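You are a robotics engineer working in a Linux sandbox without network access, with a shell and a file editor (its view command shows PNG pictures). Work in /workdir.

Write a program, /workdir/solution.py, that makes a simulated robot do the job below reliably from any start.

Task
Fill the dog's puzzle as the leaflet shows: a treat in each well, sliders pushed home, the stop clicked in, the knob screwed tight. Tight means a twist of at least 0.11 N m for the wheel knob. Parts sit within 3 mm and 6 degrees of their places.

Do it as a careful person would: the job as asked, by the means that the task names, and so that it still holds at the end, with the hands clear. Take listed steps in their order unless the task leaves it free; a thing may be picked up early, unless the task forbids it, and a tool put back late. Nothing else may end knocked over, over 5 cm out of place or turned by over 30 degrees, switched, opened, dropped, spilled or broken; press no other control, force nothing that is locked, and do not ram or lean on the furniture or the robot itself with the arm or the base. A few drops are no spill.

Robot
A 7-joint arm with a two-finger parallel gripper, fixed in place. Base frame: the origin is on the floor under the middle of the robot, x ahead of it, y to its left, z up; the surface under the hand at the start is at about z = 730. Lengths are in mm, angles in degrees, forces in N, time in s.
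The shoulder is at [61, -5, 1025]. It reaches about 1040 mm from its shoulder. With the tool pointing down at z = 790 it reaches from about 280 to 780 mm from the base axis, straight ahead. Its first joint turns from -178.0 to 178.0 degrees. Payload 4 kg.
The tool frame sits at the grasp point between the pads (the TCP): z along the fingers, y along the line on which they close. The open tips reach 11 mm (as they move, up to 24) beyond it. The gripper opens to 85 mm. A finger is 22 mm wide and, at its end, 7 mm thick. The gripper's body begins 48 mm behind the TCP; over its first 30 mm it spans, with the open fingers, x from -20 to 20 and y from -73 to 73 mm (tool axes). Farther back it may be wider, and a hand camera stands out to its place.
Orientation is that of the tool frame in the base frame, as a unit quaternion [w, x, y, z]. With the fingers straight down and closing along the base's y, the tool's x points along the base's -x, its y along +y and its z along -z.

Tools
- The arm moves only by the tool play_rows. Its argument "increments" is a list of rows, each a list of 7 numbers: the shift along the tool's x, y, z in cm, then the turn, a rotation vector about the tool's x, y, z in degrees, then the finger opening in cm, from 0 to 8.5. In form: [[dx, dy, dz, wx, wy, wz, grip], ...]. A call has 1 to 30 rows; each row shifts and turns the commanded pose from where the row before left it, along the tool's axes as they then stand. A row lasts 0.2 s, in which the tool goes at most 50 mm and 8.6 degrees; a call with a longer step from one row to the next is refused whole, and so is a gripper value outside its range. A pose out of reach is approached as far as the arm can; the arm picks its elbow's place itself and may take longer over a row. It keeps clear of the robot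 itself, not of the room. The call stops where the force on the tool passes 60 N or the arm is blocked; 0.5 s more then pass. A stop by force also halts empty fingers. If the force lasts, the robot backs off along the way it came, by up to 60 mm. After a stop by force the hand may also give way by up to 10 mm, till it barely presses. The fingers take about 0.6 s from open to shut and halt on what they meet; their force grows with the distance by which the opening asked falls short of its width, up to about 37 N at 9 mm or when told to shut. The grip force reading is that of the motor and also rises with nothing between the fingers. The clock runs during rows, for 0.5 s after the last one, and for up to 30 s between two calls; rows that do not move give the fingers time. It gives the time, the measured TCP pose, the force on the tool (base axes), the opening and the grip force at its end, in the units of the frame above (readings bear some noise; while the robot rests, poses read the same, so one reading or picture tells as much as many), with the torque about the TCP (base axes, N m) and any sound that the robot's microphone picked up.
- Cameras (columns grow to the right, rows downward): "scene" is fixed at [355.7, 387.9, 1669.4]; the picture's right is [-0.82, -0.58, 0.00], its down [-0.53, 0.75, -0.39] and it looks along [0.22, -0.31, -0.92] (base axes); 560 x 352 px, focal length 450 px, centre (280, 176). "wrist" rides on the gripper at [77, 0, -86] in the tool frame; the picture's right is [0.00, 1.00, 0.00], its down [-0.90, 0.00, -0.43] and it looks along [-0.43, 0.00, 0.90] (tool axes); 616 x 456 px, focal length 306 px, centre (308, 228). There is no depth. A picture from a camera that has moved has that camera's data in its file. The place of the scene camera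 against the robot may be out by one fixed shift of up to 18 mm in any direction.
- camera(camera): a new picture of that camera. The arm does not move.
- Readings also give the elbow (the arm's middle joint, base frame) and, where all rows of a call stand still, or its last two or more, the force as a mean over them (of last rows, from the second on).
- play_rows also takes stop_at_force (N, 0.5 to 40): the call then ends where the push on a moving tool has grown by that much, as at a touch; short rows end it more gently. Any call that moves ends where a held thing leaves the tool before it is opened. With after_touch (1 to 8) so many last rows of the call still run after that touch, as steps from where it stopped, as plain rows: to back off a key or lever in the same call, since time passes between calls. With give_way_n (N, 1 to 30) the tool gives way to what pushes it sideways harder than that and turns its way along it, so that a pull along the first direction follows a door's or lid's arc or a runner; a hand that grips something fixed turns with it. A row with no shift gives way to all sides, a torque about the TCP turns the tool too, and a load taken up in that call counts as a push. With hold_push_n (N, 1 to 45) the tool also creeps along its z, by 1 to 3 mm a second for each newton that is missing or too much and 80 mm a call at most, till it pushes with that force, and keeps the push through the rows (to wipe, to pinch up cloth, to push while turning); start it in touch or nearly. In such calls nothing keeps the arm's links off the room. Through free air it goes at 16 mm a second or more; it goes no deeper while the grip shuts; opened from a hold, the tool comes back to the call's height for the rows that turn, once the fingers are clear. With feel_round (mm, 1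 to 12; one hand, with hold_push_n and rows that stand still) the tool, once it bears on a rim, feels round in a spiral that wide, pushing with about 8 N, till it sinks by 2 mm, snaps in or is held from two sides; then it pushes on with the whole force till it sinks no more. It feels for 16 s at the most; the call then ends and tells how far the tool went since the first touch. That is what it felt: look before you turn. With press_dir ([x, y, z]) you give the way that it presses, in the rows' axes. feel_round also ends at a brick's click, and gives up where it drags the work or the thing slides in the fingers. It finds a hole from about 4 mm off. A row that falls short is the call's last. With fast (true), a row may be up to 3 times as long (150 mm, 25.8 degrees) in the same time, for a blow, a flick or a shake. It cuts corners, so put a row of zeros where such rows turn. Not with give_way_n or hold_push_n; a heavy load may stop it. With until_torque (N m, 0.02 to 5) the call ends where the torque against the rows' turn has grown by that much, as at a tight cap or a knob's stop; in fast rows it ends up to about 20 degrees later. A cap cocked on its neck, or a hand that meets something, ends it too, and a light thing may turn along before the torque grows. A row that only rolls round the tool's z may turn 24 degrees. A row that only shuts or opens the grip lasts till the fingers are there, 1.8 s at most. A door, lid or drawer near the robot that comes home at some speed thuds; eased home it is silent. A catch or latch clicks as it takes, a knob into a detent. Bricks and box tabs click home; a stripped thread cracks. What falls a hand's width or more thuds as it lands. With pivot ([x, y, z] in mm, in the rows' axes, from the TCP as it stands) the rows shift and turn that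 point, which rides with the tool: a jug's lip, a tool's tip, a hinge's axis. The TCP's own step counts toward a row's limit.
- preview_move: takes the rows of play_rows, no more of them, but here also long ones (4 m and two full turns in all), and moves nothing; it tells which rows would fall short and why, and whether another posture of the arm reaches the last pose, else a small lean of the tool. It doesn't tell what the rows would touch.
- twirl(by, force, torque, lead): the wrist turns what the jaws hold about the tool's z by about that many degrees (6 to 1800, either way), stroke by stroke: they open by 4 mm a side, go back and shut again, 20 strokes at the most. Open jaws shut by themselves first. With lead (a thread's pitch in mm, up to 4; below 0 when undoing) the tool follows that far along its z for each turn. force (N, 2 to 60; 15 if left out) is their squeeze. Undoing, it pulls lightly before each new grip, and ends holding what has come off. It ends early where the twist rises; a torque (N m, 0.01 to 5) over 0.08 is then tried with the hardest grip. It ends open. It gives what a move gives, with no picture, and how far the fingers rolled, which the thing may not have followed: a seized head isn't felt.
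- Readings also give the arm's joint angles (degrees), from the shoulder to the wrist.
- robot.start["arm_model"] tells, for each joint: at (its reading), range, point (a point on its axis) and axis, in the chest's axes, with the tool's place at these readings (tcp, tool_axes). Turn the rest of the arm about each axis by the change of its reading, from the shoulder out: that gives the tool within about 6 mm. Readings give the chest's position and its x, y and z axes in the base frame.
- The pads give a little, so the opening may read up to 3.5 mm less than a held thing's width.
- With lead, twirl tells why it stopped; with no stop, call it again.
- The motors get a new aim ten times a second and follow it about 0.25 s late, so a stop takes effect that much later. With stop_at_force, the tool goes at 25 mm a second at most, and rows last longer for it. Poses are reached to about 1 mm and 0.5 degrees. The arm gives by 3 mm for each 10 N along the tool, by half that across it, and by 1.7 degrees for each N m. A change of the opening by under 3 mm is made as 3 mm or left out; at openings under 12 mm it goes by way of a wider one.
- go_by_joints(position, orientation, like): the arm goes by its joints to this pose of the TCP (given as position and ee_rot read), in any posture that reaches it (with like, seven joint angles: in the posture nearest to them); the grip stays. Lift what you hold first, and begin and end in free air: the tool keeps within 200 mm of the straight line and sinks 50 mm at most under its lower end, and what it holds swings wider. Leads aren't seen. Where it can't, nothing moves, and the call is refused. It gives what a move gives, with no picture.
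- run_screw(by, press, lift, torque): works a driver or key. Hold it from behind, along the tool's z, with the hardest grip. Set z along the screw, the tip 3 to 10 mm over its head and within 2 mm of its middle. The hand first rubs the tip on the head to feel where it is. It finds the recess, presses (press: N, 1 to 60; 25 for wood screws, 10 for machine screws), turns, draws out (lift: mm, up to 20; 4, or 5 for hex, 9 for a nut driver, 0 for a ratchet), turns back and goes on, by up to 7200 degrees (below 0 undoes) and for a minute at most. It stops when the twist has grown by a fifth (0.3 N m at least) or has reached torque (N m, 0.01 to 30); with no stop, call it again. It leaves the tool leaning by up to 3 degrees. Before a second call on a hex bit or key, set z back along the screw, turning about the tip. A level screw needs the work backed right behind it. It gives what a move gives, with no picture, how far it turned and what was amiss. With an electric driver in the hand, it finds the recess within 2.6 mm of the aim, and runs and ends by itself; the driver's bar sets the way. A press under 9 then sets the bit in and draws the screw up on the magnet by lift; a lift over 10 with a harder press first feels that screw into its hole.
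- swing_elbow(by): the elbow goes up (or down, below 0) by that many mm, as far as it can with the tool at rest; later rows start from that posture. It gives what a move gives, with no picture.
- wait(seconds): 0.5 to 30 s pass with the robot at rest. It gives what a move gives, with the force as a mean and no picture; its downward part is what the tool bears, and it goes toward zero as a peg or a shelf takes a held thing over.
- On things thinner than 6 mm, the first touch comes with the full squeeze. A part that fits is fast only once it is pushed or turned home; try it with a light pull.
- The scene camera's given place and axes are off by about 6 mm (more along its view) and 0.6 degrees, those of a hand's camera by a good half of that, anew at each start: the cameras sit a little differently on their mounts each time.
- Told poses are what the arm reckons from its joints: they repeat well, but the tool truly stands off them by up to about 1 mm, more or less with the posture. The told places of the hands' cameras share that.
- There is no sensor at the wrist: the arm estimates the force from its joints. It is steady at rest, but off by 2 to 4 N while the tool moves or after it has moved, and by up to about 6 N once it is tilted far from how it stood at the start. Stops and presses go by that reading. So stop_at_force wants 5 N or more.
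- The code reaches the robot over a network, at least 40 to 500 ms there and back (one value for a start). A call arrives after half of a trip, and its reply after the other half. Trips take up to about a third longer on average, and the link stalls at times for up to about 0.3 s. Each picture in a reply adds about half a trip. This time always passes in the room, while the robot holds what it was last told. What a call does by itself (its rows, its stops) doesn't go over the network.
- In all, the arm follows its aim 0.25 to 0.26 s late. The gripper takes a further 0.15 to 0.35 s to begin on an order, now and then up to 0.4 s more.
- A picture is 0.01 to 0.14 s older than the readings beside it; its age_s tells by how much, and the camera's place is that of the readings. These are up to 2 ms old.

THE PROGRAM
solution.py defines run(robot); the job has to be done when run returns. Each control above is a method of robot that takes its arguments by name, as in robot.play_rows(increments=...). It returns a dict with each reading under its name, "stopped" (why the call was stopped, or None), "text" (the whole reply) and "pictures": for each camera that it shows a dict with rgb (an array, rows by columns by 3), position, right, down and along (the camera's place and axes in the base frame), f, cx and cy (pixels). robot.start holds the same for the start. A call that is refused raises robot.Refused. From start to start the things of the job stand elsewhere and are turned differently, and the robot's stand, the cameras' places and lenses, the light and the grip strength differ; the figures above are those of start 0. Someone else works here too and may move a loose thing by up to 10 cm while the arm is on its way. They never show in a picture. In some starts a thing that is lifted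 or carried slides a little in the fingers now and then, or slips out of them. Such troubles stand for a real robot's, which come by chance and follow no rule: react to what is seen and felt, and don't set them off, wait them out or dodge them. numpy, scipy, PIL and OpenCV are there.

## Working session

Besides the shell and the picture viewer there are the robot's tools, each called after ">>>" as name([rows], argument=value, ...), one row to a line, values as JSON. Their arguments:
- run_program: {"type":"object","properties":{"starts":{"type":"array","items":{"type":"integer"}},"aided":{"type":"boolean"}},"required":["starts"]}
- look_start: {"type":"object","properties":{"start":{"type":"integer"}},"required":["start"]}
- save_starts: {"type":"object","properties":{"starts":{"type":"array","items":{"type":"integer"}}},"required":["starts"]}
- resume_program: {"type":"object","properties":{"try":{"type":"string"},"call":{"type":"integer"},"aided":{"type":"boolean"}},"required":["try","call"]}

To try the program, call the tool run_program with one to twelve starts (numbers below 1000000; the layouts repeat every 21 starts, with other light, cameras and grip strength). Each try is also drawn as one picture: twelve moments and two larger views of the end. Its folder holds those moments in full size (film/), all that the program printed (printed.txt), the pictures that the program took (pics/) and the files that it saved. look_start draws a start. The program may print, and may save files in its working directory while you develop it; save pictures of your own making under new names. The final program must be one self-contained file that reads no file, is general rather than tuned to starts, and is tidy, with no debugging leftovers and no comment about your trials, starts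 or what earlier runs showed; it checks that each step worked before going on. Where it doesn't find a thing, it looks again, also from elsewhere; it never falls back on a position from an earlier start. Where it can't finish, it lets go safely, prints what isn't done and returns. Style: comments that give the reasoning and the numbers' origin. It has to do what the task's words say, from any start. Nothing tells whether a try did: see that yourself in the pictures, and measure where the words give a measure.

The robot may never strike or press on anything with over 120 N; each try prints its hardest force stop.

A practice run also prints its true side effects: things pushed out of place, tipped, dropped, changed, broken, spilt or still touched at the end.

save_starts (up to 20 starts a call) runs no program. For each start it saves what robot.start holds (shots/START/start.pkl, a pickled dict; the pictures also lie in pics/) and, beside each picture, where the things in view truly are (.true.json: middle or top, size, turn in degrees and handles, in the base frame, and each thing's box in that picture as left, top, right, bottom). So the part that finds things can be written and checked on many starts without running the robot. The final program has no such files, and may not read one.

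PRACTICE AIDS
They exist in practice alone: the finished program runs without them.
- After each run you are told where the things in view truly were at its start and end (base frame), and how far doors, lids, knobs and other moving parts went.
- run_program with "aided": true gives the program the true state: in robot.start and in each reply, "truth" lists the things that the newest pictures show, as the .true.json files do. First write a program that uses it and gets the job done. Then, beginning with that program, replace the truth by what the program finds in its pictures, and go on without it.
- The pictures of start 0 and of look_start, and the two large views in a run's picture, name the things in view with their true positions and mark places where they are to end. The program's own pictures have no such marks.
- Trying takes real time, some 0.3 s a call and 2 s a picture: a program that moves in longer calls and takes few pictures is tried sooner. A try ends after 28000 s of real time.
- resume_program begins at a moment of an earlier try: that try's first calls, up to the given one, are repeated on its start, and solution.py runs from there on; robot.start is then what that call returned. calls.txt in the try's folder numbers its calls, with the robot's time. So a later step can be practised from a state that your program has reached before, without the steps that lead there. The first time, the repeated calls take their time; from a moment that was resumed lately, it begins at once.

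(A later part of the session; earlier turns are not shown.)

```bash
cd /workdir && sed -n 1,420p solution.py
```

```text
"""Fills the dog puzzle in the leaflet's order: treats, sliders, stop, cover peg, wheel, knob.

Everything is found with the wrist camera, by fitting the outlines of simple models to the edges
in its pictures. Lengths are in mm, angles in degrees, forces in N; poses are 4 x 4 matrices.
"""
import copy
from contextlib import suppress
from dataclasses import dataclass, replace

import cv2
import numpy as np
from scipy.spatial import ConvexHull
from scipy.spatial.transform import Rotation

# ---------------------------------------------------------------------------------- geometry

UP = np.array([0.0, 0.0, 1.0])


def frame(position=(0, 0, 0), yaw=0.0, turn=(0, 0, 0)):
    """The pose at `position`, turned by the rotation vector `turn` and then by `yaw` about z."""
    pose = np.eye(4)
    pose[:3, :3] = (Rotation.from_rotvec(UP * yaw, degrees=True)
                    * Rotation.from_rotvec(np.array(turn, float), degrees=True)).as_matrix()
    pose[:3, 3] = position
    return pose


def apply(pose, points):
    return np.asarray(points, float) @ pose[:3, :3].T + pose[:3, 3]


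def inverse(pose):
    return np.linalg.inv(pose)


def raised(pose, height):
    return frame(UP * height) @ pose


def yaw_of(pose):
    """The heading of a pose, by its y axis, which stays level when the hand leans."""
    return float(np.degrees(np.arctan2(-pose[0, 1], pose[1, 1])))


def tilt_of(pose):
    return float(np.degrees(np.arccos(np.clip(pose[2, 2], -1, 1))))


def wrapped(angle, period=360.0):
    return (angle + period / 2) % period - period / 2


def apart(a, b):
    """The level distance between two poses."""
    return float(np.linalg.norm(a[:2, 3] - b[:2, 3]))


def ring(radius, z=0.0, x=0.0, y=0.0, count=40):
    angle = np.arange(count) * 2 * np.pi / count
    return np.c_[x + radius * np.cos(angle), y + radius * np.sin(angle), np.full(count, float(z))]


def lathe(*profile):
    """The corners of a convex solid of revolution, from (radius, height) pairs."""
    return np.vstack([ring(radius, z) for radius, z in profile])


def block(*profile):
    """The corners of a convex block, from (half width, half length, height) triples."""
    return np.array([(sx * a, sy * b, float(z))
                     for a, b, z in profile for sx in (-1, 1) for sy in (-1, 1)])


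# ---------------------------------------------------------------------------------- the puzzle
# All sizes were measured on the toy in calibrated close views. A part's frame lies in the middle
# of its foot. The board's lies in the middle of its top face, x toward the paw print's end and
# y along the track, the way the sliders are pushed.

TABLE_Z = 730.0                     # given by the task
BOARD_HALF = np.array([127.0, 82.0])
BOARD_HEIGHT = 30.0
WELLS = [(34.0, 51.5), (34.0, 15.0), (98.0, 30.0), (-66.0, 35.0), (-66.0, -35.0)]
WELL_RADIUS, WELL_DEPTH = 14.5, 22.0
PEG_SEAT, PEG_SEAT_RADIUS = (98.0, 30.0, -8.0), 20.7
TRACK_X, TRACK_HALF, TRACK_ENDS, TRACK_HEIGHT = 34.0, 25.5, (-68.0, 75.0), 10.0
BAY = (TRACK_X, -42.5, 0.0)         # the track's open end, 41 mm square, free of the lips
SLIDER_HOMES = (51.5, 15.5)         # 36 mm long sliders against the end wall at y = 70
POST, POST_HEIGHT = (-66.0, 0.0, 0.0), 31.0
KNOB_SEAT, PITCH = (-66.0, 0.0, 23.0), 1.5      # the post's thread: 5.3 turns over its top 8 mm
PAW = [(98.2, -49.4, 9.5, 8.3), (93.3, -31.7, 3.8, 5.0), (103.1, -31.7, 3.8, 5.0),
       (84.2, -39.7, 3.8, 5.0), (112.2, -39.7, 3.8, 5.0)]    # ellipses: middle and half axes


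@dataclass(eq=False)
class Kind:
    """A kind of part: its shape, its colour and where the fingers take it."""
    name: str
    count: int
    solids: list            # convex pieces, each as its corners
    hue: tuple              # range in degrees, or None for white
    tint: str               # the colour feature in which it stands out from table and board
    width: float            # between the pads
    tips: float             # height of the finger tips over the part's foot
    period: float = 0.0     # the turn after which it looks the same; 0 for round parts
    headings: tuple = tuple(range(0, 360, 10))      # the hand's yaws on it
    windows: tuple = ()     # the upper rims of holes through it

    def __post_init__(self):
        self.corners = np.vstack(self.solids)
        self.height = self.corners[:, 2].max()
        self.radius = np.linalg.norm(self.corners[:, :2], axis=1).max()

    def outline(self, view, pose):
        """Points along the silhouette, 2.5 px apart, with their outward normals in the picture."""
        pieces = [Contour(view, pose, solid) for solid in self.solids]
        points, normals = [], []
        for piece in pieces:
            keep = np.ones(len(piece.points), bool)
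            for other in pieces:
                if other is not piece:
                    keep &= other.outside(piece.pixels) > 0.3
            points.append(piece.points[keep])
            normals.append(piece.normals[keep])
        for rim in [Contour(view, pose, window) for window in self.windows]:
            keep = pieces[-1].outside(rim.pixels) > 1
            points.append(rim.points[keep])
            normals.append(-rim.normals[keep])
        return np.vstack(points), np.vstack(normals)


TREAT = Kind("treat", 5, [lathe((9.3, 0), (10.5, 1.3), (10.5, 10.5), (9, 12))],
             (-15, 40), "warm", width=21, tips=4)
SLIDER = Kind("slider", 2, [block((20, 18, 0), (20, 18, 5)), block((16, 18, 5), (16, 18, 11)),
                            block((7, 13.5, 11), (7, 13.5, 26), (5, 11.5, 28))],
              (5, 48), "warm", width=14, tips=13.5, period=180, headings=(90, 270))
STOP = Kind("stop", 1, [lathe((18.5, 0), (20, 1.5), (20, 10.5), (18.5, 12)),
                        lathe((12.5, 12), (12.5, 26.5), (11, 28))],
            (240, 295), "purple", width=25, tips=14)
PEG = Kind("cover peg", 1, [lathe((19, 0), (20, 1), (20, 11), (12, 19)), lathe((12, 19), (12, 38)),
                            lathe((12.5, 38), (15, 41.5), (15, 43), (13, 46))],
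           None, "light", width=30, tips=26)
WHEEL = Kind("wheel", 1, [lathe((53.8, 0), (53.8, 6)), lathe((16.5, 6), (16.5, 22))],
             (38, 68), "yellow", width=33, tips=12, period=360, windows=(ring(14, 6, x=35),))
KNOB = Kind("knob", 1, [lathe((16.4, 0), (16.4, 15), (14.5, 18))],
            (-20, 12), "red", width=32, tips=4)
SLIDER_ENDWISE = replace(SLIDER, width=27, headings=(0, 180))      # taken by its handle's ends
KINDS = (TREAT, SLIDER, STOP, PEG, WHEEL, KNOB)

# What shows of a part in its seat: the track's walls and lips and the peg's recess hide the rest.
SEATED = {
    SLIDER: replace(SLIDER, solids=[
        np.vstack([block((16, 18, 9.5), (16, 18, 11)), [(-16, -18, 0), (16, -18, 0)]]),
        SLIDER.solids[2]]),
    STOP: replace(STOP, solids=[lathe((20, 9.5), (20, 10.5), (18.5, 12)), STOP.solids[1]]),
    PEG: replace(PEG, solids=[lathe((20, 8), (20, 11), (12, 19)), *PEG.solids[1:]])}


@dataclass(eq=False)
class Part:
    kind: Kind
    pose: np.ndarray
    score: float = 0.0      # the share of its outline that the picture bears out


class BoardShape:
    """The edges of the board's top face: its border, the wells' rims and the paw print."""
    tint = "teal"

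    def __init__(self):
        points, normals = [], []
        for axis in (0, 1):
            along = np.arange(4 - BOARD_HALF[1 - axis], BOARD_HALF[1 - axis] - 3, 5.0)
            for side in (-1, 1):
                edge = np.zeros((len(along), 3))
                edge[:, axis], edge[:, 1 - axis] = side * BOARD_HALF[axis], along
                points.append(edge)
                normals.append(np.tile(np.eye(3)[axis] * side, (len(along), 1)))
        radii = [PEG_SEAT_RADIUS if well == PEG_SEAT[:2] else WELL_RADIUS for well in WELLS]
        self.holes = [(*well, r, r) for well, r in zip(WELLS, radii)] + PAW
        for x, y, a, b in self.holes:
            circle = ring(1, count=int(a + b))
            points.append(circle * (a, b, 0) + (x, y, 0))
            normals.append(-circle * (b, a, 0) / max(a, b))
        self.points, self.normals = np.vstack(points), np.vstack(normals)

    def outline(self, view, pose):
        pixels = view.project(apply(pose, self.points))
        along = view.project(apply(pose, self.points + 0.1 * np.cross(self.normals, UP))) - pixels
        normals = np.c_[along[:, 1], -along[:, 0]] / np.linalg.norm(along, axis=1)[:, None]
        outward = view.project(apply(pose, self.points + 0.1 * self.normals)) - pixels
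        return self.points, normals * np.sign((outward * normals).sum(1))[:, None]

    def template(self, yaw, cell):
        """A plan of the board: 1 on its top, below 0 in the wells, on the paw and round it."""
        steps = np.arange(-165, 165.1, cell)
        plan = np.stack([*np.meshgrid(steps, steps), np.zeros((len(steps),) * 2)], -1)
        local = apply(frame(yaw=-yaw), plan)[..., :2]
        beyond = (abs(local) - BOARD_HALF).max(-1)
        values = np.where(beyond < 0, 1.0, np.where(beyond < 20, -1.0, 0.0))
        for x, y, a, b in self.holes:
            values[np.linalg.norm((local - (x, y)) / (a, b), axis=-1) < 1] = -2
        return values.astype(np.float32)


BOARD = BoardShape()


# ---------------------------------------------------------------------------------- vision

def tip_reach(gap):
    """How far the finger tips stand beyond the TCP: they swing on 57 mm links, from 11 to 24 mm."""
    return np.sqrt(57.0 ** 2 - (gap / 2 - 5.3) ** 2) - 32.6


class Eye:
    """What is known of the wrist camera: where it sits on the hand, and how far off that is."""

    def __init__(self):
        self.mounts = []
        self.error = np.eye(4)      # its true pose in its told frame, found by calibration

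    def mount(self):
        """The told place on the hand, averaged: the arm creeps between reading and picture."""
        mean = np.mean(self.mounts, axis=0)
        mean[:3, :3] = Rotation.from_matrix(mean[:3, :3]).as_matrix()
        return mean


class View:
    """One picture with its camera, white-balanced on the grey table."""

    def __init__(self, picture, eye=None, tool=None, gap=None):
        self.eye = eye or Eye()
        self.told = frame(picture["position"])
        self.told[:3, :3] = Rotation.from_matrix(
            np.c_[picture["right"], picture["down"], picture["along"]]).as_matrix()
        self.focal = picture["f"]
        self.centre = np.array([picture["cx"], picture["cy"]]) - 0.5
        rgb = picture["rgb"].astype(np.float32)
        self.size = np.array(rgb.shape[1::-1])
        self.clear = np.ones(rgb.shape[:2], np.uint8)
        if tool is not None:
            self.eye.mounts.append(inverse(tool) @ self.told)
            self.tool = self.told @ inverse(self.eye.mount())
            self.mask_fingers(gap)
        top = rgb.max(2)
        grey = rgb[(top - rgb.min(2) < 0.28 * top) & (top > 60) & (top < 235) & (self.clear > 0)]
        if len(grey) > 5000:
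            gains = 1 / np.median(grey / grey.mean(1, keepdims=True), axis=0)
            # Channels that are burnt out all get the same gain, or glaring yellow would turn green.
            rgb *= gains + (gains.max() - gains) * np.clip((rgb - 225) / 30, 0, 1)
        self.rgb = cv2.GaussianBlur(rgb, (0, 0), 0.7)
        self.hsv = cv2.cvtColor(self.rgb / 255, cv2.COLOR_RGB2HSV)
        red, green, blue = self.rgb.transpose(2, 0, 1)
        total = red + green + blue + 40     # shares of the total don't change in the shade
        self.tints = {"teal": (green + blue) / 2 - red, "yellow": (red + green) / 2 - blue,
                      "warm": 300 * (red - blue) / total, "red": 300 * (red - green) / total,
                      "purple": 400 * (blue - green) / total, "light": 100 * np.log(total)}

    @property
    def camera(self):
        return self.told @ self.eye.error

    def project(self, points):
        local = apply(inverse(self.camera), points)
        return self.focal * local[..., :2] / np.maximum(local[..., 2:], 1.0) + self.centre

    def on_level(self, pixel, z):
        """Where the ray through a pixel meets the level z; None if it runs too flat."""
        ray = self.camera[:3, :3] @ np.r_[(np.asarray(pixel) - self.centre) / self.focal, 1]
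        if ray[2] > -0.3 * np.linalg.norm(ray):
            return None
        return self.camera[:3, 3] + ray * (z - self.camera[2, 3]) / ray[2]

    def scale(self, point):
        """Pixels to a millimetre at a point."""
        return self.focal / max(apply(inverse(self.camera), point)[2], 1.0)

    def mask_fingers(self, gap):
        """Strikes out the pads, their backs and the links, each as a box a little too large."""
        half, tip = gap / 2, tip_reach(gap)
        for side in (-1, 1):
            for x, inner, outer, low, high in ((11.5, half, half + 8, tip, tip - 40),
                                               (9, half + 5, half + 17, tip - 2, tip - 40),
                                               (20, half, half + 22, tip - 36, -70),
                                               (10, half + 5, 75, tip - 36, -70)):
                box = [(sx * x, side * y, z) for sx in (-1, 1) for y in (inner, outer)
                       for z in (low, high)]
                pixels = self.project(apply(self.tool, box))
                cv2.fillConvexPoly(self.clear, cv2.convexHull(np.int32(np.round(pixels))), 0)
        self.clear = cv2.erode(self.clear, np.ones((5, 5), np.uint8))

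    def without(self, parts):
        """The same view with these parts struck out, 5 px too large."""
        view = copy.copy(self)
        for part in parts:
            hidden = cv2.dilate(np.uint8(silhouette(self, part.kind, part.pose)), np.ones((11, 11)))
            view.clear = view.clear & (1 - hidden)
        return view

    def sample(self, image, pixels, outside=np.nan):
        pixels = np.float32(pixels if pixels.ndim == 3 else pixels[None])
        return cv2.remap(image, pixels[..., 0], pixels[..., 1], cv2.INTER_LINEAR,
                         borderValue=(outside,) * 3)

    def shows(self, pixels):
        return self.sample(self.clear, pixels, 0)[0] > 0

    def coloured(self, hue, saturation=0.23):
        within = (self.hsv[..., 0] - hue[0]) % 360 < hue[1] - hue[0]
        vivid = (self.hsv[..., 1] > saturation) & (self.hsv[..., 2] > 0.08)
        return within & vivid & (self.clear > 0)

    def mask(self, kind):
        """The pixels in a part's colour. White is lighter than what is round it, or glaring."""
        if kind.hue:
            return self.coloured(kind.hue, 0.14 if kind is WHEEL else 0.23)     # glare pales yellow
        value = self.hsv[..., 2]
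        small = cv2.resize(np.uint8(np.clip(value * 200, 0, 255)), None, fx=0.125, fy=0.125,
                           interpolation=cv2.INTER_AREA)
        around = cv2.resize(cv2.medianBlur(small, 19), tuple(self.size)) / 200
        light = value > np.minimum(1.17 * around, 0.93)
        return light & (self.hsv[..., 1] < 0.2) & (self.clear > 0)


class Contour:
    """The outline of a convex solid in a picture, sampled every 2.5 px."""

    def __init__(self, view, pose, corners):
        pixels = view.project(apply(pose, corners))
        order = cv2.convexHull(pixels.astype(np.float32), returnPoints=False)[:, 0]
        corners, self.polygon = corners[order], pixels[order]
        sides = np.roll(self.polygon, -1, 0) - self.polygon
        lengths = np.maximum(np.linalg.norm(sides, axis=1), 1e-9)
        self.side_normals = np.c_[sides[:, 1], -sides[:, 0]] / lengths[:, None]
        ends = np.cumsum(lengths)
        count = int(np.clip(ends[-1] / 2.5, 24, 200))
        at = (np.arange(count) + 0.5) * ends[-1] / count
        side = np.searchsorted(ends, at)
        share = (1 - (ends[side] - at) / lengths[side])[:, None]
        self.points = corners[side] * (1 - share) + np.roll(corners, -1, 0)[side] * share
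        self.pixels = self.polygon[side] + sides[side] * share
        self.normals = self.side_normals[side]

    def outside(self, pixels):
        """How many pixels outside the outline these lie; below 0 inside."""
        return ((pixels[:, None] - self.polygon) * self.side_normals).sum(2).max(1)


@dataclass
class Matches:
    """Model points and the edges that were found for them in one view."""
    view: View
    points: np.ndarray
    normals: np.ndarray
    edges: np.ndarray
    sought: int

    def errors(self, pose):
        return ((self.view.project(apply(pose, self.points)) - self.edges) * self.normals).sum(1)

    def score(self, pose):
        """The share of the outline in view that lies on an edge; scraps of an outline count as 0.

        Blur lets the light table eat into dark sides, so edges may lie a little farther inside.
        """
        close = abs(self.errors(pose) - 0.35) < 1.4
        return float(close.sum() / self.sought) if self.sought >= 16 else 0.0


def match(view, shape, pose, reach):
    """Seeks the steepest fall of the shape's tint within `reach` px across its outline."""
    points, normals = shape.outline(view, pose)
    pixels = view.project(apply(pose, points))
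    seen = view.shows(pixels)
    points, normals, pixels = points[seen], normals[seen], pixels[seen]
    if not seen.any():
        return Matches(view, points, normals, pixels, 0)
    steps = np.arange(-np.ceil(reach) - 1, np.ceil(reach) + 1.1, 0.5)
    lines = pixels[:, None] + steps[None, :, None] * normals[:, None]
    values = view.sample(view.tints[shape.tint], lines)
    falls = np.nan_to_num(values[:, :-2] - values[:, 2:])
    falls *= view.sample(view.clear, lines, 0)[:, 1:-1]
    if shape.tint == "light":       # white in the shade can be darker than the table
        falls = np.maximum(falls, -0.6 * falls)
    if shape.tint == "warm":        # gloss draws edges within a slider, with orange beyond them
        beyond = view.sample(view.tints["warm"], lines[:, 1:-1] + 2.5 * normals[:, None], 0)
        falls = falls * np.clip(2 - beyond / 30, 0.1, 1)
    steps = steps[1:-1]
    best = np.argmax(falls[:, 1:-1] / (1 + (steps[1:-1] / reach) ** 2), axis=1) + 1
    before, peak, after = (falls[np.arange(len(best)), best + k] for k in (-1, 0, 1))
    bend = np.minimum(before - 2 * peak + after, -1e-6)     # a parabola's top lies between samples
    shift = np.clip(0.25 * (before - after) / bend, -0.5, 0.5)
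    found = peak > 5                # grain alone gives falls of about 2 a pixel
    edges = pixels + (steps[best] + shift)[:, None] * normals
    return Matches(view, points[found], normals[found], edges[found], len(points))


def adjust(matches, pose, moved, slack, axes, softness, eye=None):
    """Gauss-Newton steps that lay the model on its edges, with Cauchy weights against strays.

    `slack` says how far the pose may plausibly shift along and turn about `axes` (0 holds it),
    and `moved` keeps how much of that is used up. With `eye`, the camera's error is fitted too.
    """
    scales = np.r_[slack[:3], np.radians(slack[3:]), [5.0] * 3, [0.015] * 3][:len(moved)]
    for _ in range(4):
        normal, pull = np.eye(len(moved)), -moved
        for m in matches:
            camera = m.view.camera
            world = apply(pose, m.points)
            local = apply(inverse(camera), world)
            slope = np.c_[m.normals, -(m.normals * local[:, :2]).sum(1) / local[:, 2]]
            slope *= m.view.focal / local[:, 2:]
            push = slope @ camera[:3, :3].T
            rows = np.c_[push @ axes, np.cross(world - pose[:3, 3], push) @ axes,
                         -slope, -np.cross(local, slope)][:, :len(moved)] * scales
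            errors = m.errors(pose)
            weights = 1 / (softness ** 2 + errors ** 2)
            normal += rows.T @ (rows * weights[:, None])
```

```bash
cd /workdir && sed -n 420,900p solution.py
```

```text
            normal += rows.T @ (rows * weights[:, None])
            pull = pull - rows.T @ (errors * weights)
        step = np.linalg.solve(normal, pull)
        moved += step
        step = step * scales
        pose = pose.copy()
        pose[:3, :3] = Rotation.from_rotvec(axes @ step[3:6]).as_matrix() @ pose[:3, :3]
        pose[:3, 3] += axes @ step[:3]
        if eye:
            eye.error = eye.error @ frame(step[6:9], turn=np.degrees(step[9:]))
    return pose


def fit(views, shape, pose, slack, reach, axes=np.eye(3)):
    """Refines a pose that is off by up to `reach` mm. Gives the pose and its score."""
    moved = np.zeros(6)
    reach = max(reach * views[0].scale(pose[:3, 3]), 3.0)
    for pixels in (reach, 0.6 * reach, max(0.3 * reach, 2.5), 2.0, 2.0):
        matches = [match(view, shape, pose, pixels) for view in views]
        pose = adjust(matches, pose, moved, np.array(slack, float), axes, max(0.5, pixels / 4))
    scores, weights = [m.score(pose) for m in matches], [m.sought + 1 for m in matches]
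    return pose, float(np.average(scores, weights=weights))


def fit_board(view, pose, reach, calibrated=True):
    """Till the camera is calibrated, the board may seem too high or low, and tilted."""
    slack = (20, 20, 1, 0.05, 0.05, 10) if calibrated else (20, 20, 5, 0.5, 0.5, 10)
    return fit([view], BOARD, pose, slack, reach)


def find_board(view, level):
    """The board anywhere in a view, by matching its plan at all headings. Gives pose and score."""
    teal = view.coloured((165, 200), 0.2)
    middle = view.on_level(view.centre, level)
    if teal.sum() < 1500 or middle is None:
        return None, 0.0
    tint = view.tints["teal"]
    top = teal & (tint > 0.45 * np.percentile(tint[teal], 80))      # not the shaded sides and wells
    covered = ~teal & (view.hsv[..., 1] > 0.3)                      # by a part, perhaps
    evidence = np.float32(np.where(top, 1, np.where(covered, 0, -1)) * view.clear)
    cell = 5.0
    steps = np.arange(-600, 600.1, cell)
    grid = np.stack([*np.meshgrid(steps, steps), np.zeros((len(steps),) * 2)], -1) + middle
    plan = view.sample(evidence, view.project(grid), 0)
    best = (-np.inf,)
    for yaw in range(0, 360, 4):
        template = BOARD.template(yaw, cell)
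        _, value, _, (column, row) = cv2.minMaxLoc(cv2.matchTemplate(plan, template, cv2.TM_CCORR))
        best = max(best, (value, yaw, row + len(template) // 2, column + len(template) // 2))
    _, yaw, row, column = best
    return max((fit_board(view, frame(grid[row, column], yaw + flip), 12, calibrated=False)
                for flip in (0, 180)), key=lambda found: found[1])


def consensus(found):
    """Of (view, board pose, score) triples, the views and poses that most agree on, the best last.

    A view of only one end of the board may fit it just as well turned round.
    """
    found = sorted((item for item in found if item[2] > 0.5), key=lambda item: item[2])
    groups = [[(view, other) for view, other, _ in found if apart(pose, other) < 30
               and abs(wrapped(yaw_of(pose) - yaw_of(other))) < 10] for _, pose, _ in found[::-1]]
    return max(groups, key=len, default=[])


def calibrate(sightings, eye):
    """Finds the camera's mounting error from (view, board pose) pairs with the hand turned about.

    Gives the board's pose and the score of each view.
    """
    matches = [match(view, BOARD, pose, 2.0) for view, pose in sightings]
    board, moved = frame(sightings[-1][1][:3, 3], yaw_of(sightings[-1][1])), np.zeros(12)
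    board[2, 3] = TABLE_Z + BOARD_HEIGHT
    slack = np.array([30, 30, 0.1, 0, 0, 10])
    for softness in (10, 4, 1.5, 0.5):
        board = adjust(matches, board, moved, slack, np.eye(3), softness, eye)
    for _ in range(2):
        matches = [match(view, BOARD, board, 2.0) for view, _ in sightings]
        board = adjust(matches, board, moved, slack, np.eye(3), 0.5, eye)
    return board, [m.score(board) for m in matches]


def silhouette(view, kind, pose):
    area = np.zeros(view.clear.shape, np.uint8)
    for value, solids in ((1, kind.solids), (0, kind.windows)):
        for solid in solids:
            pixels = np.int32(np.round(view.project(apply(pose, solid))))
            cv2.fillConvexPoly(area, cv2.convexHull(pixels), value)
    return (area & view.clear) > 0


def filled(view, kind, pose, mask):
    """Whether a part's outline is filled with its colour; of the peg, the lit side will do."""
    inside = mask[silhouette(view, kind, pose)]
    return inside.size > 0 and inside.mean() > (0.6 if kind.hue else 0.3)


def fit_upright(view, kind, pose, reach, mask):
    """Fits a part that stands on a known level."""
    pose, score = fit([view], kind, pose, (20, 20, 0, 0, 0, 30 if kind.period else 0), reach)
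    return Part(kind, pose, score * filled(view, kind, pose, mask))


def overlap(view, part, mask):
    """How well a part's silhouette covers the patch of its colour, from 0 to 1."""
    area = silhouette(view, part.kind, part.pose)
    near = cv2.dilate(np.uint8(area), np.ones((15, 15))) > 0
    return (area & mask).sum() / max(((area | mask) & near).sum(), 1)


def blobs(view, kind, mask, level):
    """The places of the patches in `mask` that are about as large as such a part."""
    _, _, stats, centres = cv2.connectedComponentsWithStats(np.uint8(mask), connectivity=4)
    for area, centre in zip(stats[1:, cv2.CC_STAT_AREA], centres[1:]):
        # Of the white peg, only the head may stand out from the table.
        for height in [kind.corners[:, 2].mean()] + [kind.height] * (kind.hue is None):
            point = view.on_level(centre, level + height) if area > 30 else None
            if point is not None:
                pose = frame((*point[:2], level))
                if 0.25 < area / max(silhouette(view, kind, pose).sum(), 1) < 1.9:
                    yield pose


def find_upright(view, kind, level):
    """All parts of a kind that stand on a level in this view."""
    mask, parts = view.mask(kind), []
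    for pose in blobs(view, kind, mask, level):
        starts = [pose @ frame(yaw=yaw) for yaw in np.arange(0, kind.period or 1, 30)]
        if kind.windows:            # only the heading with the least yellow in the window
            starts = [max(starts, key=lambda start: mask[silhouette(view, kind, start)].sum())]
        reach = np.clip(0.3 * kind.radius, 4, 10)
        # A slider is nearly square: its overlap tells the heading better than its edges do.
        parts.append(max((fit_upright(view, kind, start, reach, mask) for start in starts),
                         key=lambda part: part.score + 4 * overlap(view, part, mask)))
    return distinct([part for part in parts if part.score > 0.65])


def distinct(parts):
    """The best fit at each place, best first."""
    kept = []
    for part in sorted(parts, key=lambda found: -found.score):
        if all(apart(part.pose, other.pose) > part.kind.radius for other in kept):
            kept.append(part)
    return kept


def steepness(view, pose):
    """The angle from the vertical at which a view looks at a place."""
    ray = view.camera[:3, 3] - pose[:3, 3]
    return float(np.degrees(np.arccos(ray[2] / np.linalg.norm(ray))))


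def agreed(views, kind, level):
    """The parts on a level that several views bear out, best first.

    Prints on the leaflet look like parts too, but each view puts them somewhere else.
    """
    sightings = [(view, part) for view in views for part in find_upright(view, kind, level)]
    parts = []
    for view, part in sorted(sightings, key=lambda pair: steepness(pair[0], pair[1].pose)):
        if all(apart(part.pose, other.pose) > kind.radius for other in parts):
            support = sum(apart(part.pose, other.pose) < 7 for _, other in sightings)
            outline = apply(part.pose, kind.corners)
            chances = sum(steepness(other, part.pose) < 45
                          and other.shows(other.project(outline)).all() for other in views)
            if support >= max(2, chances / 2):
                parts.append(Part(kind, part.pose, support / (chances + 1)))
    return sorted(parts, key=lambda part: -part.score)


def strays(views, kind):
    """Places at any height where patches of a part's colour line up in the views, best first."""
    masks, found = [view.mask(kind) for view in views], []
    for level in TABLE_Z + np.arange(-9, 66, 6):
        patches = [list(blobs(view, kind, mask, level)) for view, mask in zip(views, masks)]
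        for spot in sum(patches, []):
            misses = [min(apart(spot, other) for other in each) for each in patches if each]
            found.append(Part(kind, spot, sum(max(1 - miss / kind.radius, 0) for miss in misses)))
    return distinct([part for part in found if part.score > 1.5])


def bore_on_top(views, pose):
    """Whether the knob's dark bore is in the face that a fit takes for its top."""
    votes = 0.0
    for view in views:
        sight = apply(inverse(pose), view.camera[:3, 3])
        facing = sight[2] / np.linalg.norm(sight)
        middle, rim = (np.median(view.sample(view.hsv[..., 2], view.project(
            apply(pose, ring(radius, KNOB.height * (facing > 0)))), 0)) for radius in (3, 11))
        votes += facing ** 3 * (1 if middle < 0.8 * rim else -1)
    return votes > 0


def fit_fallen(views, kind, spot, levels):
    """Fits a part that may lie any way up, from several close views at once.

    From above, a stop on its head looks like one that floats upright. So fits that rest on one of
    the `levels` rank higher, and so do plumb ones, as the freedom to tip always gains a little.
    """
    def rank(part):
        floating = min(abs(apply(part.pose, kind.corners)[:, 2].min() - level) for level in levels)
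        return part.score - 0.02 * np.clip(floating, 2, 15) + 0.12 * (abs(part.pose[2, 2]) > 0.9999)

    # The flat wheel can lean on something, but not roll over.
    starts = [(turn, 40) for turn in Rotation.random(1000, random_state=0).as_rotvec(degrees=True)
              if kind is not WHEEL or tilt_of(frame(turn=turn)) < 35][:100]
    for yaw in np.arange(0, kind.period or 1, 30):
        starts.append((UP * yaw, 0))
        starts += [(180 * apply(frame(yaw=yaw / 2), (1, 0, 0)), 0)] * (kind is not WHEEL)
    middle = UP * kind.corners[:, 2].mean()
    fits = [fit(views, kind, spot @ frame(middle, turn=turn) @ frame(-middle),
                (10, 10, 10, tipping, tipping, 40), 6) for turn, tipping in starts]
    part = max((Part(kind, *found) for found in fits), key=rank)
    # The two ends of a treat are alike; those of the knob differ by its bore alone.
    if kind is TREAT and part.pose[2, 2] < 0 or kind is KNOB and bore_on_top(views, part.pose):
        part.pose = part.pose @ frame(UP * kind.height, turn=(180, 0, 0))
    part.score *= sum(filled(view, kind, part.pose, view.mask(kind)) for view in views) > 1
    return part

# ---------------------------------------------------------------------------------- the arm

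UPPER_ARM, FOREARM, HAND = 420.8, 314.5, 309.5      # from robot.start["arm_model"]
REACH = 726.0           # shoulder to wrist: 9 mm short of a stretched arm
ROLL_LIMIT = 168.0      # the last joint ends at 175
TOUCH = 9.0             # well over the force reading's drift of 2 to 4 N
DOWN = frame(turn=(0, 180, 0))


class Trouble(Exception):
    """Something is not as expected; it calls for another look and another try."""


def hand_pose(position, yaw, lean=0.0):
    """Fingers down. The camera looks toward `yaw`; a lean tips the hand that way, camera up."""
    return frame(position, yaw, (0, lean, 0)) @ DOWN


def lean_of(pose):
    return float(np.degrees(np.arcsin(pose[2, 0])))


class Arm:
    """Moves the hand along straight lines and keeps track of the pose it was last told."""

    def __init__(self, robot):
        self.robot = robot
        self.eye = Eye()
        points = np.array(robot.start["arm_model"]["point"])
        self.shoulder = np.array(robot.start["chest position"]) + (*points[0, :2], points[1, 2])
        self.heard = ""
        self.note(robot.start)
        self.gap = min(self.width, 85.0)

    def note(self, reply):
        self.reply = reply
        self.pose = frame(reply["position"])
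        self.pose[:3, :3] = Rotation.from_quat(np.roll(reply["ee_rot"], -1)).as_matrix()
        self.aim = self.pose
        self.width = reply["grip_width"]
        self.force = np.array(reply["contact_force"])
        self.heard += "".join(line for line in reply["text"].split("\n") if line[:5] == "heard")

    def look(self):
        reply = self.robot.camera(camera="wrist")
        return View(reply["pictures"]["wrist"], self.eye, self.pose, self.width)

    def wrist(self, pose):
        return apply(pose, (0, 0, -HAND)) - self.shoulder

    def bearing(self, position):
        return float(np.degrees(np.arctan2(position[1] - self.shoulder[1],
                                           position[0] - self.shoulder[0])))

    def roll(self, pose):
        """The last joint's angle with the elbow up: 0 with the camera on the hand's far side."""
        return wrapped(yaw_of(pose) - self.bearing(pose[:3, 3]) - 180)

    def reaches(self, pose, spare=0.0):
        return (250 < np.linalg.norm(self.wrist(pose)) < REACH - spare
                and abs(self.roll(pose)) < ROLL_LIMIT)

    def eased(self, pose):
        """The same pose, with the hand tipped toward the robot as far as it takes to reach it."""
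        across = apply(frame(yaw=self.bearing(pose[:3, 3])), (0, -1, 0))
        for angle in np.arange(0, 50, 0.5):
            tipped = frame(turn=across * angle) @ pose
            tipped[:3, 3] = pose[:3, 3]
            if np.linalg.norm(self.wrist(tipped)) <= REACH:
                break
        return tipped

    def way(self, start, goal, step):
        """Poses along a straight line, rolling the way round that the last joint allows."""
        rolls = self.roll(start), self.roll(goal)
        count = int(max(np.linalg.norm(goal[:3, 3] - start[:3, 3]) / step,
                        abs(rolls[1] - rolls[0]) / 7, abs(lean_of(goal) - lean_of(start)) / 7)) + 1
        poses = []
        for share in np.arange(1, count + 1) / count:
            position = start[:3, 3] * (1 - share) + goal[:3, 3] * share
            yaw = rolls[0] * (1 - share) + rolls[1] * share + self.bearing(position) + 180
            lean = lean_of(start) * (1 - share) + lean_of(goal) * share
            poses.append(hand_pose(position, yaw, lean))
        return poses

    def move(self, *poses, gap=None, step=40.0, rest=0, pressing=False, **options):
        """Goes through the poses. Tells whether one of the `options` ended the move.

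        Rows add to the pose last told. In free air they are reckoned from the measured pose, which
        makes up for joint friction. While `pressing` the arm gives way, so the told one is kept.
        """
        self.gap = self.gap if gap is None else float(np.clip(gap, 0, 85))
        rows, last = [], self.aim
        for pose in poses:
            shift = pose[:3, 3] - last[:3, 3]
            turn = Rotation.from_matrix(last[:3, :3].T @ pose[:3, :3]).as_rotvec(degrees=True)
            count = int(max(np.linalg.norm(shift) / step, np.linalg.norm(turn) / 8.4)) + 1
            for index in range(count):
                axes = (last @ frame(turn=turn * index / count))[:3, :3]
                rows.append([*(shift @ axes / count / 10), *(turn / count), self.gap / 10])
            last = pose
        rows += [[0.0] * 6 + [self.gap / 10]] * rest
        for first in range(0, len(rows), 30):
            self.note(self.robot.play_rows(increments=np.array(rows[first:first + 30]).tolist(),
                                           **options))
            stopped = self.reply["stopped"]
            if stopped and (not options or "left the tool" in stopped):
                raise Trouble(stopped)
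            if stopped:
                return True
        if pressing:
            self.aim = last
        return False

    def line_up(self, goal, **pace):
        """Goes to the pose from which a part is approached. It is usually reached to 2 mm."""
        self.move(goal, **pace)
        if np.linalg.norm(self.pose[:3, 3] - goal[:3, 3]) > 5:
            raise Trouble("the arm falls short of its goal")

    def feel(self, goal, step=2.0):
        """Goes toward a pose till it touches something. Tells whether it did."""
        return self.move(goal, step=step, pressing=True, stop_at_force=TOUCH)

    def twirl(self, by, **options):
        """Turns the knob, following its thread. Gives how far that has taken it down."""
        lead = float(np.sign(by) * PITCH)
        self.note(self.robot.twirl(by=float(by), force=20, lead=lead, **options))
        self.gap = self.width
        return np.sign(by) * abs(self.reply["fingers rolled"]) / 360 * PITCH

    def jump(self, goal):
        """Goes by the joints to a fingers-down pose, in the posture with the elbow straight up."""
        wrist = self.wrist(goal)
        span = np.linalg.norm(wrist)
        opening = np.arccos((UPPER_ARM ** 2 + span ** 2 - FOREARM ** 2) / (2 * UPPER_ARM * span))
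        elbow = np.arccos((span ** 2 - UPPER_ARM ** 2 - FOREARM ** 2) / (2 * UPPER_ARM * FOREARM))
        lift, elbow = np.degrees([np.arccos(wrist[2] / span) - opening, elbow])
        like = [self.bearing(goal[:3, 3]), lift, 0, elbow, 0, 180 - lift - elbow, self.roll(goal)]
        self.note(self.robot.go_by_joints(
            position=goal[:3, 3].tolist(), like=[float(angle) for angle in like],
            orientation=np.roll(Rotation.from_matrix(goal[:3, :3]).as_quat(), 1).tolist()))

# ---------------------------------------------------------------------------------- free room

LEANS = (-20, 50)       # beyond these, the camera or the gripper's body nears the table


def hand_spheres(gap):
    """The hand in the tool frame as spheres (x, y, z, radius); the fingers are their corners."""
    half, tip = gap / 2, tip_reach(gap)
    edges = [(11, half, tip), (11, half + 7, tip), (9, half + 15, tip - 5),
             (9, half + 15, tip - 20), (20, half + 22, tip - 36), (20, 63 + 0.12 * gap, -48)]
    fingers = [(sx * x, sy * y, z, 0) for x, y, z in edges for sx in (-1, 0, 1) for sy in (-1, 1)]
    cameras = [(77, 0, -86, 28), (55, 25, -165, 28), (55, -25, -165, 28)]
    return np.array(fingers + cameras + [(0, 0, z, 45) for z in (-93, -160, -230, -310)], float)


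def lowest(pose, spheres):
    return (apply(pose, spheres[:, :3])[:, 2] - spheres[:, 3]).min()


def grasp_pose(kind, position, yaw, lean):
    """The hand on a part whose foot is at `position`. A lean dips a corner of the 22 mm pads."""
    tips = position + UP * (kind.tips + 11 * abs(np.sin(np.radians(lean))))
    return hand_pose(tips, yaw, lean) @ frame((0, 0, -tip_reach(kind.width)))


def righting_grasps(part):
    """Ways to take a tipped part by its grip or its foot, with the jaws level and across its axis.

    Gives the part's kind as it is gripped, the hand, and the lean at which the part would stand.
    """
    kind, pose = part.kind, part.pose
    across = np.cross(UP, pose[:3, 2])
    if kind is SLIDER:
        endwise = abs(pose[2, 1]) < abs(pose[2, 0])
        kind, across = (SLIDER_ENDWISE, pose[:3, 1]) if endwise else (SLIDER, pose[:3, 0])
    heading = np.degrees(np.arctan2(-across[0], across[1]))
    by_foot = replace(kind, width=np.ptp(apply(frame(yaw=-heading) @ pose, kind.corners)[:, 1]))
    for yaw in (heading, heading + 180):
        axis = (frame(yaw=-yaw) @ pose)[:3, 2]
        tilt = np.degrees(np.arctan2(axis[0], axis[2]))
        for lean in range(LEANS[0], LEANS[1] + 1, 10):
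            # The pads bear 6 mm from their tips; their corners keep their usual way from the foot.
            slant = np.radians(lean - tilt)
            usual = kind.tips + 11 * abs(np.sin(slant)) + 6 * abs(np.cos(slant))
            for gripped, height, possible in ((kind, usual, abs(tilt) < 140),
                                              (by_foot, 4, abs(tilt) > 60 and kind is not WHEEL)):
                if possible:
                    hand = hand_pose(apply(pose, UP * height), yaw, lean)
                    yield gripped, hand @ frame((0, 0, 6 - tip_reach(gripped.width))), lean - tilt


class Table:
    """What is known to stand where."""

    def __init__(self):
        self.board = None
        self.loose = []             # parts that wait, in the base frame
        self.fitted = []            # parts that are in their places, in the board's frame
        self.begun = None           # a part that is in its seat but not yet home, likewise
        self.seen = np.zeros((0, 2))

    def mark_out(self, parts=()):
        """The work area is what the board and the parts have spanned; the robot's side is open."""
        outlines = [apply(self.board, block((*BOARD_HALF, 0)))]
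        outlines += [ring(part.kind.radius, 0, *part.pose[:2, 3], count=12) for part in parts]
        self.seen = np.vstack([self.seen, np.vstack(outlines)[:, :2]])
        self.area = ConvexHull(self.seen).equations
        self.room = ConvexHull(np.vstack([self.seen, self.seen * (0, 1)])).equations

    def beyond(self, pose):
        """How far outside the work area a place lies."""
        return (self.area @ (*pose[:2, 3], 1)).max()

    def on_board(self, begun=True):
        parts = self.fitted + [self.begun] * (begun and self.begun is not None)
        return [Part(part.kind, self.board @ part.pose) for part in parts]

    def missing(self, kind):
        """How many parts of a kind are unaccounted for."""
        return kind.count - sum(part.kind is kind for part in self.loose + self.on_board())

    def empty_wells(self):
        return [well for well in WELLS if all(apart(part.pose, frame((*well, 0))) > 1
                                              for part in self.fitted if part.kind is TREAT)]

    def level_at(self, pose):
        """What a loose part would stand on there: table or board. None at wells and seats."""
        local = inverse(self.board) @ pose
        if (abs(local[:2, 3]) > BOARD_HALF).any():
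            return TABLE_Z
        taken = [self.board @ frame((*well, 0)) for well in WELLS]
        taken += [part.pose for part in self.on_board()]
        return self.board[2, 3] if all(apart(pose, other) > 15 for other in taken) else None

    def free_spots(self, radius):
        """Places in the work area with 15 mm to spare round a part of that radius."""
        low, high = self.seen.min(0), self.seen.max(0)
        for x in np.arange(low[0], high[0], 12):
            for y in np.arange(low[1], high[1], 12):
                spot = frame((x, y, TABLE_Z))
                if (self.beyond(spot) < 12 - radius
                        and self.clearance(spot, np.array([[0, 0, 15, radius]])) > 15):
                    yield spot

    def clearance(self, pose, spheres, but=None, above=-np.inf):
        """The least distance of spheres that ride on `pose` from all that stands over `above`."""
        centres = apply(pose, spheres[:, :3])
        local = apply(inverse(self.board), centres)[:, :2]
        top = self.board[2, 3]
        track = abs(local - (TRACK_X, np.mean(TRACK_ENDS))) - (TRACK_HALF, np.ptp(TRACK_ENDS) / 2)
        prisms = [((abs(local) - BOARD_HALF).max(1), top), (track.max(1), top + TRACK_HEIGHT),
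                  (np.linalg.norm(local - POST[:2], axis=1) - 5, top + POST_HEIGHT)]
        for part in self.loose + self.on_board(begun=False):
            for solid in part.kind.solids if part is not but else ():
                corners = apply(part.pose, solid)
                middle = corners[:, :2].mean(0)
                radius = np.linalg.norm(corners[:, :2] - middle, axis=1).max()
                prisms.append((np.linalg.norm(centres[:, :2] - middle, axis=1) - radius,
                               corners[:, 2].max()))
```

```bash
cd /workdir && sed -n 900,1220p solution.py
```

```text
                               corners[:, 2].max()))
        # Other things keep 25 mm from the work area. The tallest, the leaflet, leans back by
        # 20 degrees, so all beyond counts as such a slope.
        beyond = (centres[:, :2] @ self.room[:, :2].T + self.room[:, 2]).max(1)
        gaps = 0.94 * (25 - beyond) + 0.34 * (centres[:, 2] - TABLE_Z)
        for beside, height in prisms:
            if height > above:
                over = centres[:, 2] - height
                gaps = np.minimum(gaps, np.where((beside > 0) & (over > 0), np.hypot(beside, over),
                                                 np.maximum(beside, over)))
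        return float((gaps - spheres[:, 3]).min())

# ---------------------------------------------------------------------------------- the job

SURVEY_Z = 1040.0       # the tips pass 35 mm over the leaflet
CLOSE_Z = 890.0         # from here the board just fits into the picture
HOVER = 75.0            # from this far over a grasp, the camera sees the part clear of the fingers
SPARE_GAP = 16.0        # the fingers come down 8 mm clear of a part on either side
TIGHT = 0.17            # N m: half as much again as the task asks, and too little to turn the board
# A step has one try for each of these, and each new try looks from somewhere else.
SURVEY_SHIFTS = [(0, 0), (0, 0), (35, 60), (-35, -60), (35, -60), (-35, 60), (0, 30), (0, -30),
                 (20, 0), (-20, 0)]


class Job:
    def __init__(self, robot):
        self.robot = robot
        self.arm = Arm(robot)
        self.table = Table()
        self.calibrated = False
        self.leftovers = []         # the last survey's views less the known parts; none if in doubt
        self.held = None            # the part between the fingers, in the tool frame
        self.lean = 0.0             # the hand's lean at which that part stands upright
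        self.first_shift = 0.0      # where it seemed to sit when it had just been gripped
        self.taken_at = None        # the hand's pose when it was gripped
        self.wary = False           # whether the next part may have tipped over

    # ------------------------------------------------------------------------------ looking

    def guess_board(self):
        """Roughly where the board is: the largest teal patch in the scene camera's picture."""
        view = View(self.robot.camera(camera="scene")["pictures"]["scene"])
        teal = np.uint8(view.coloured((170, 195), 0.4))
        _, _, stats, centres = cv2.connectedComponentsWithStats(teal)
        for index in np.argsort(-stats[1:, cv2.CC_STAT_AREA]) + 1:
            point = view.on_level(centres[index], TABLE_Z + BOARD_HEIGHT)
            if point is not None and 300 < point[0] < 900 and abs(point[1]) < 500:
                return point
        return np.array([600.0, 0.0, TABLE_Z + BOARD_HEIGHT])       # the middle of the arm's range

    def seek_board(self, view):
        """The board anywhere in a view, judged by the edges that the fitted parts leave bare."""
        pose, score = find_board(view, TABLE_Z + BOARD_HEIGHT)
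        if pose is None or not self.calibrated:
            return pose, score
        moved = pose @ inverse(self.table.board)
        hiding = [Part(part.kind, moved @ part.pose) for part in self.table.on_board()]
        return fit_board(view.without(hiding + self.in_hand()), pose, 4)

    def survey(self, shift):
        """Looks over the whole table from both sides and finds the board and the loose parts."""
        arm, table = self.arm, self.table
        middle = self.guess_board() if table.board is None else table.board[:3, 3]
        x = np.clip(middle[0] - 40, 480, 580) + shift[0]
        side = 1 if arm.roll(arm.pose) > 0 else -1
        stops = [hand_pose((x, middle[1] + shift[1] + way * y, SURVEY_Z), 180 + 90 * side * way)
                 for way in (1, -1) for y in (-250, 0, 250)]
        # Reach and roll are reckoned with the elbow up. A move by joints may sink by 50 mm.
        arm.move(*(arm.eased(raised(arm.aim, SURVEY_Z + more - arm.aim[2, 3])) for more in (0, 50)))
        with suppress(self.robot.Refused):
            arm.jump(arm.eased(raised(stops[0], 50)))
        views = []
        for stop in stops:
            arm.move(*map(arm.eased, arm.way(arm.aim, stop, 38)), gap=85, rest=1)
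            views.append(arm.look())
        sightings = consensus([(view, *self.seek_board(view)) for view in views])
        if len(sightings) < 2:
            raise Trouble("the board is not to be seen")
        if self.calibrated:
            board = sightings[-1][1]
            table.board = frame((*board[:2, 3], TABLE_Z + BOARD_HEIGHT), yaw_of(board))
        else:
            views = self.calibrate(sightings, views)
        table.loose = []
        for kind in KINDS:
            parts = [part for level in (TABLE_Z, table.board[2, 3])
                     for part in agreed(views, kind, level) if table.level_at(part.pose) == level]
            table.loose += parts[:table.missing(kind)]
        table.mark_out(table.loose)
        self.leftovers = self.without_known(views)

    def calibrate(self, sightings, views):
        """Finds the camera's mounting error, roughly, then with close views of the board.

        Gives all the views.
        """
        table, eye = self.table, self.arm.eye
        table.board, _ = calibrate(sightings, eye)
        table.mark_out()
        views = views + self.views_round((min(table.board[0, 3] - 30, 620), table.board[1, 3]))
        found = [(view, *fit_board(view, table.board, 8, calibrated=False)) for view in views]
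        if sum(score > 0.6 for _, _, score in found[-3:]) < 2:
            raise Trouble("the board is not where it seemed")
        table.board, scores = calibrate(consensus(found), eye)
        if np.median(scores) < 0.7:
            raise Trouble("the views of the board disagree")
        self.calibrated = True
        return views

    def views_round(self, spot):
        """Close views of a spot, from its left, its far side and its right."""
        side, views = 1 if self.arm.roll(self.arm.pose) > 0 else -1, []
        for turn in (90 * side, 0, -90 * side):
            pose = hand_pose((*spot, CLOSE_Z), 180 + turn)
            while self.table.clearance(pose, hand_spheres(85)) < 20 and pose[2, 3] < SURVEY_Z:
                pose = raised(pose, 10)
            self.cross(pose, 85)
            views.append(self.arm.look())
        return views

    def without_known(self, views):
        """The views with the known parts struck out; not the wheel, as something may lie on it."""
        parts = self.table.loose + self.table.on_board()
        known = [part for part in parts if part.kind is not WHEEL]
        return [view.without(known) for view in views]

    def in_hand(self):
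        return [Part(self.held.kind, self.arm.pose @ self.held.pose)] if self.held else []

    def check_board(self, view):
        """Finds the board anew in a close view: the arm's reckoning differs from place to place."""
        table = self.table
        pose, score = fit_board(view.without(table.on_board() + self.in_hand()), table.board, 4)
        if score < 0.6:
            pose, score = self.seek_board(view)
            if score > 0.8 and abs(wrapped(yaw_of(pose) - yaw_of(table.board))) < 60:
                table.board = pose
            raise Trouble("the board is not where it was")
        table.board = pose

    def see_held(self, view):
        """How far the part seems to sit off its place between the pads, and how well it is seen.

        Its distance from the camera is told only by its size, too roughly; so this is the shift
        across the line of sight.
        """
        kind = self.held.kind
        pose, score = fit([view], kind, view.tool @ self.held.pose,
                          (4, 0.3, 4, 0, 0, 10 if kind is WHEEL else 0), 5, view.tool[:3, :3])
        camera = (inverse(view.tool) @ view.camera)[:3, 3]
        sight = apply(self.held.pose, UP * kind.height / 2) - camera
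        across = np.cross((0, 1, 0), sight) / np.linalg.norm(sight)
        return (inverse(view.tool) @ pose - self.held.pose)[:3, 3] @ across, score

    def check_held(self, view):
        """The shift scatters by up to 1.5 mm as the background changes; more than 2 is a slide."""
        shift, score = self.see_held(view)
        if score < 0.55 or abs(shift - self.first_shift) > 2:
            raise Trouble(f"the {self.held.kind.name} has slid in the fingers")

    def holds_treat(self, view, well):
        """Whether a fifth of a well's mouth shows a treat's colour; a treat is half as large."""
        mouth = Kind("well", 1, [ring(WELL_RADIUS - 1)], None, "", 0, 0)
        inside = view.mask(TREAT)[silhouette(view, mouth, self.table.board @ frame((*well, 0)))]
        return inside.size > 100 and inside.mean() > 0.2

    def locate_begun(self):
        """Sees from above that the begun part is in its seat, a slider anywhere along its track."""
        table, view = self.table, self.arm.look()
        self.check_board(view)
        kind, places = table.begun.kind, [table.board @ table.begun.pose]
        if kind is SLIDER:
            places += [table.board @ frame((TRACK_X, y, 0))
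                       for y in np.arange(SLIDER_HOMES[0], BAY[1], -6)]
        view = view.without([part for part in table.on_board(begun=False) if part.kind is SLIDER])
        if kind is WHEEL:
            found = find_upright(view, WHEEL, places[0][2, 3])
        else:
            found = [fit_upright(view, SEATED.get(kind, kind), place, 4, view.mask(kind))
                     for place in places]
        # The dark gaps round a seated part shift its edges, so colour and place count for more.
        found = [part for part in found if part.score > 0.35
                 and min(apart(part.pose, place) for place in places) < 3.5]
        if not found:
            table.begun = None
            raise Trouble(f"the {kind.name} is not in its place")
        table.begun.pose = inverse(table.board) @ max(found, key=lambda part: part.score).pose
        return table.begun.pose

    # ------------------------------------------------------------------------------ handling

    def cross(self, goal, gap=None):
        """Goes over to a pose: up, across as low as is safe, and down."""
        arm, spheres = self.arm, hand_spheres(max(gap or 0, self.arm.gap))
        if self.held:
            corners = apply(self.held.pose, self.held.kind.corners)
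            spheres = np.vstack([spheres, np.c_[corners, np.zeros(len(corners))]])
        # Loose things may have been moved, so the way leads over the tallest, the 46 mm peg.
        floor, margin = (TABLE_Z + 56, 10) if self.held else (TABLE_Z + 90, 20)
        poses, heights = [arm.aim] + arm.way(arm.aim, goal, 25 if self.held else 38), []
        for pose, least in zip(poses, np.linspace(arm.aim[2, 3], goal[2, 3], len(poses))):
            rise = floor - lowest(pose, spheres)
            while (self.table.clearance(raised(pose, rise), spheres) < margin
                   and pose[2, 3] + rise < SURVEY_Z):
                rise += 4
            heights.append(max(pose[2, 3] + rise, least))
        heights = [max(heights[max(index - 1, 0):index + 2]) for index in range(len(poses))]
        poses = [arm.eased(raised(pose, z - pose[2, 3])) for pose, z in zip(poses, heights)]
        arm.move(poses[0], step=20)
        arm.move(*poses[1:], arm.eased(goal), gap=gap, rest=1)

    def awkwardness(self, hand, room):
        """The cost of a hand's pose: little room round it, a joint near its end, a long roll."""
        arm = self.arm
        return (max(20 - room, 0) ** 2 / 4 + max(abs(arm.roll(hand)) - 120, 0) / 3
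                + 3 * max(np.linalg.norm(arm.wrist(hand)) + 14 - REACH, 0)
                + abs(arm.roll(hand) - arm.roll(arm.pose)) / 30)

    def stances(self, kind, pose, lean, but=None):
        """The costs of those headings of the hand on a part that are clear and in reach."""
        spheres, costs = hand_spheres(kind.width + SPARE_GAP), {}
        for heading in kind.headings:
            hand = grasp_pose(kind, pose[:3, 3], yaw_of(pose) + heading, lean)
            if self.arm.reaches(raised(hand, 30)):
                room = self.table.clearance(hand, spheres, but, above=pose[2, 3] + kind.tips - 0.5)
                if room > 0:
                    costs[heading] = self.awkwardness(hand, room)
        return costs

    def plan(self, part, places):
        """The hand's heading and lean for taking a part, such that it can set it in its places.

        A lean lengthens the reach, but the knob has to be twirled about the hand's own axis.
        """
        kind, options = part.kind, []
        for lean in (0,) if kind is KNOB and places else (0, 4, -4, 8, -8, 12, 16, 20, 25, 30):
            penalty = 20 + 3 * abs(lean) if lean else 0
            if options and min(options)[0] < penalty:
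                break
            there = [self.stances(kind, self.table.board @ place, lean) for place in places]
            there = there or [{0: 0}]
            for heading, cost in self.stances(kind, part.pose, lean, part).items():
                options += [(cost + penalty + more + misturn(kind, other - heading), heading, lean)
                            for other, more in there[0].items() if other in there[-1]]
        return min(options)[1:] if options else None

    def take(self, kind, places):
        """Picks up a part of this kind, in a way that suits its places on the board."""
        parts = [part for part in self.table.loose if part.kind is kind]
        if not parts:
            raise Trouble(f"no {kind.name} is to be seen")
        part = min(parts, key=lambda candidate: apart(candidate.pose, self.table.board @ places[0]))
        if self.wary:
            self.table.loose.remove(part)
            if not self.examine(kind, part.pose):
                self.table.loose.append(part)
            part = self.table.loose[-1]
        for _ in range(4):
            plan = self.plan(part, places)
            if plan and self.pick(part, plan):
                return
            if not plan:
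                # Too far off for the grasp that its place calls for: fetch it nearer first.
                if kind is SLIDER and not self.plan(part, []):
                    part.kind = SLIDER_ENDWISE
                if self.pick(part, self.plan(part, [])):
                    part = self.set_down()
                    self.table.loose.append(part)
                part.kind = kind
        raise Trouble(f"the hand finds no way to take the {kind.name}")

    def hover(self, part, plan):
        if not plan:
            raise Trouble(f"the hand can't get at the {part.kind.name}")
        grasp = grasp_pose(part.kind, part.pose[:3, 3], yaw_of(part.pose) + plan[0], plan[1])
        self.cross(raised(grasp, HOVER), part.kind.width + SPARE_GAP)

    def pick(self, part, plan):
        """Grips a loose part after a last look from right over it: it may have been moved.

        Gives False, without gripping, where it lies turned so that the plan has to be made anew.
        """
        kind = part.kind
        self.hover(part, plan)
        near = [found for found in find_upright(self.arm.look(), kind, part.pose[2, 3])
                if apart(found.pose, part.pose) < 8]
        if not near:
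            raise Trouble(f"the {kind.name} is not where it was")
        turned = kind.period and wrapped(yaw_of(near[0].pose) - yaw_of(part.pose), kind.period)
        part.pose = frame(near[0].pose[:3, 3], yaw_of(part.pose) + turned)
        if abs(turned) > 10:
            return False
        self.grip(part, plan)
        self.table.loose.remove(part)
        self.first_shift, _ = self.see_held(self.arm.look())
        return True

    def grip(self, part, plan):
        arm, kind = self.arm, part.kind
        heading, self.lean = plan
        grasp = grasp_pose(kind, part.pose[:3, 3], yaw_of(part.pose) + heading, self.lean)
        arm.line_up(raised(grasp, kind.height - kind.tips + 8))
        self.close_on(part, grasp)
        # The pads push the part into their middle, and square a slider up.
        if kind.period == 180:
            self.held.pose = inverse(arm.pose) @ frame(part.pose[:3, 3], yaw_of(arm.pose) - heading)
        self.held.pose[1, 3] = 0

    def close_on(self, part, grasp):
        """Asks for 10 mm less than a part's width, the full force; for a treat, half of that."""
        arm, kind = self.arm, part.kind
        if arm.feel(grasp, step=5):
            raise Trouble(f"the fingers met something on the way down to the {kind.name}")
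        arm.move(gap=kind.width - (5 if kind.name == TREAT.name else 10), rest=2)
        if abs(arm.width - kind.width + 1) > 3.5:
            raise Trouble(f"the fingers did not close on the {kind.name}")
        self.held, self.taken_at = Part(kind, inverse(arm.pose) @ part.pose), arm.pose

    def seat_hand(self, seat):
        """The hand's best pose with the held part in a seat, given in the board's frame."""
        kind, place = self.held.kind, self.table.board @ seat
```

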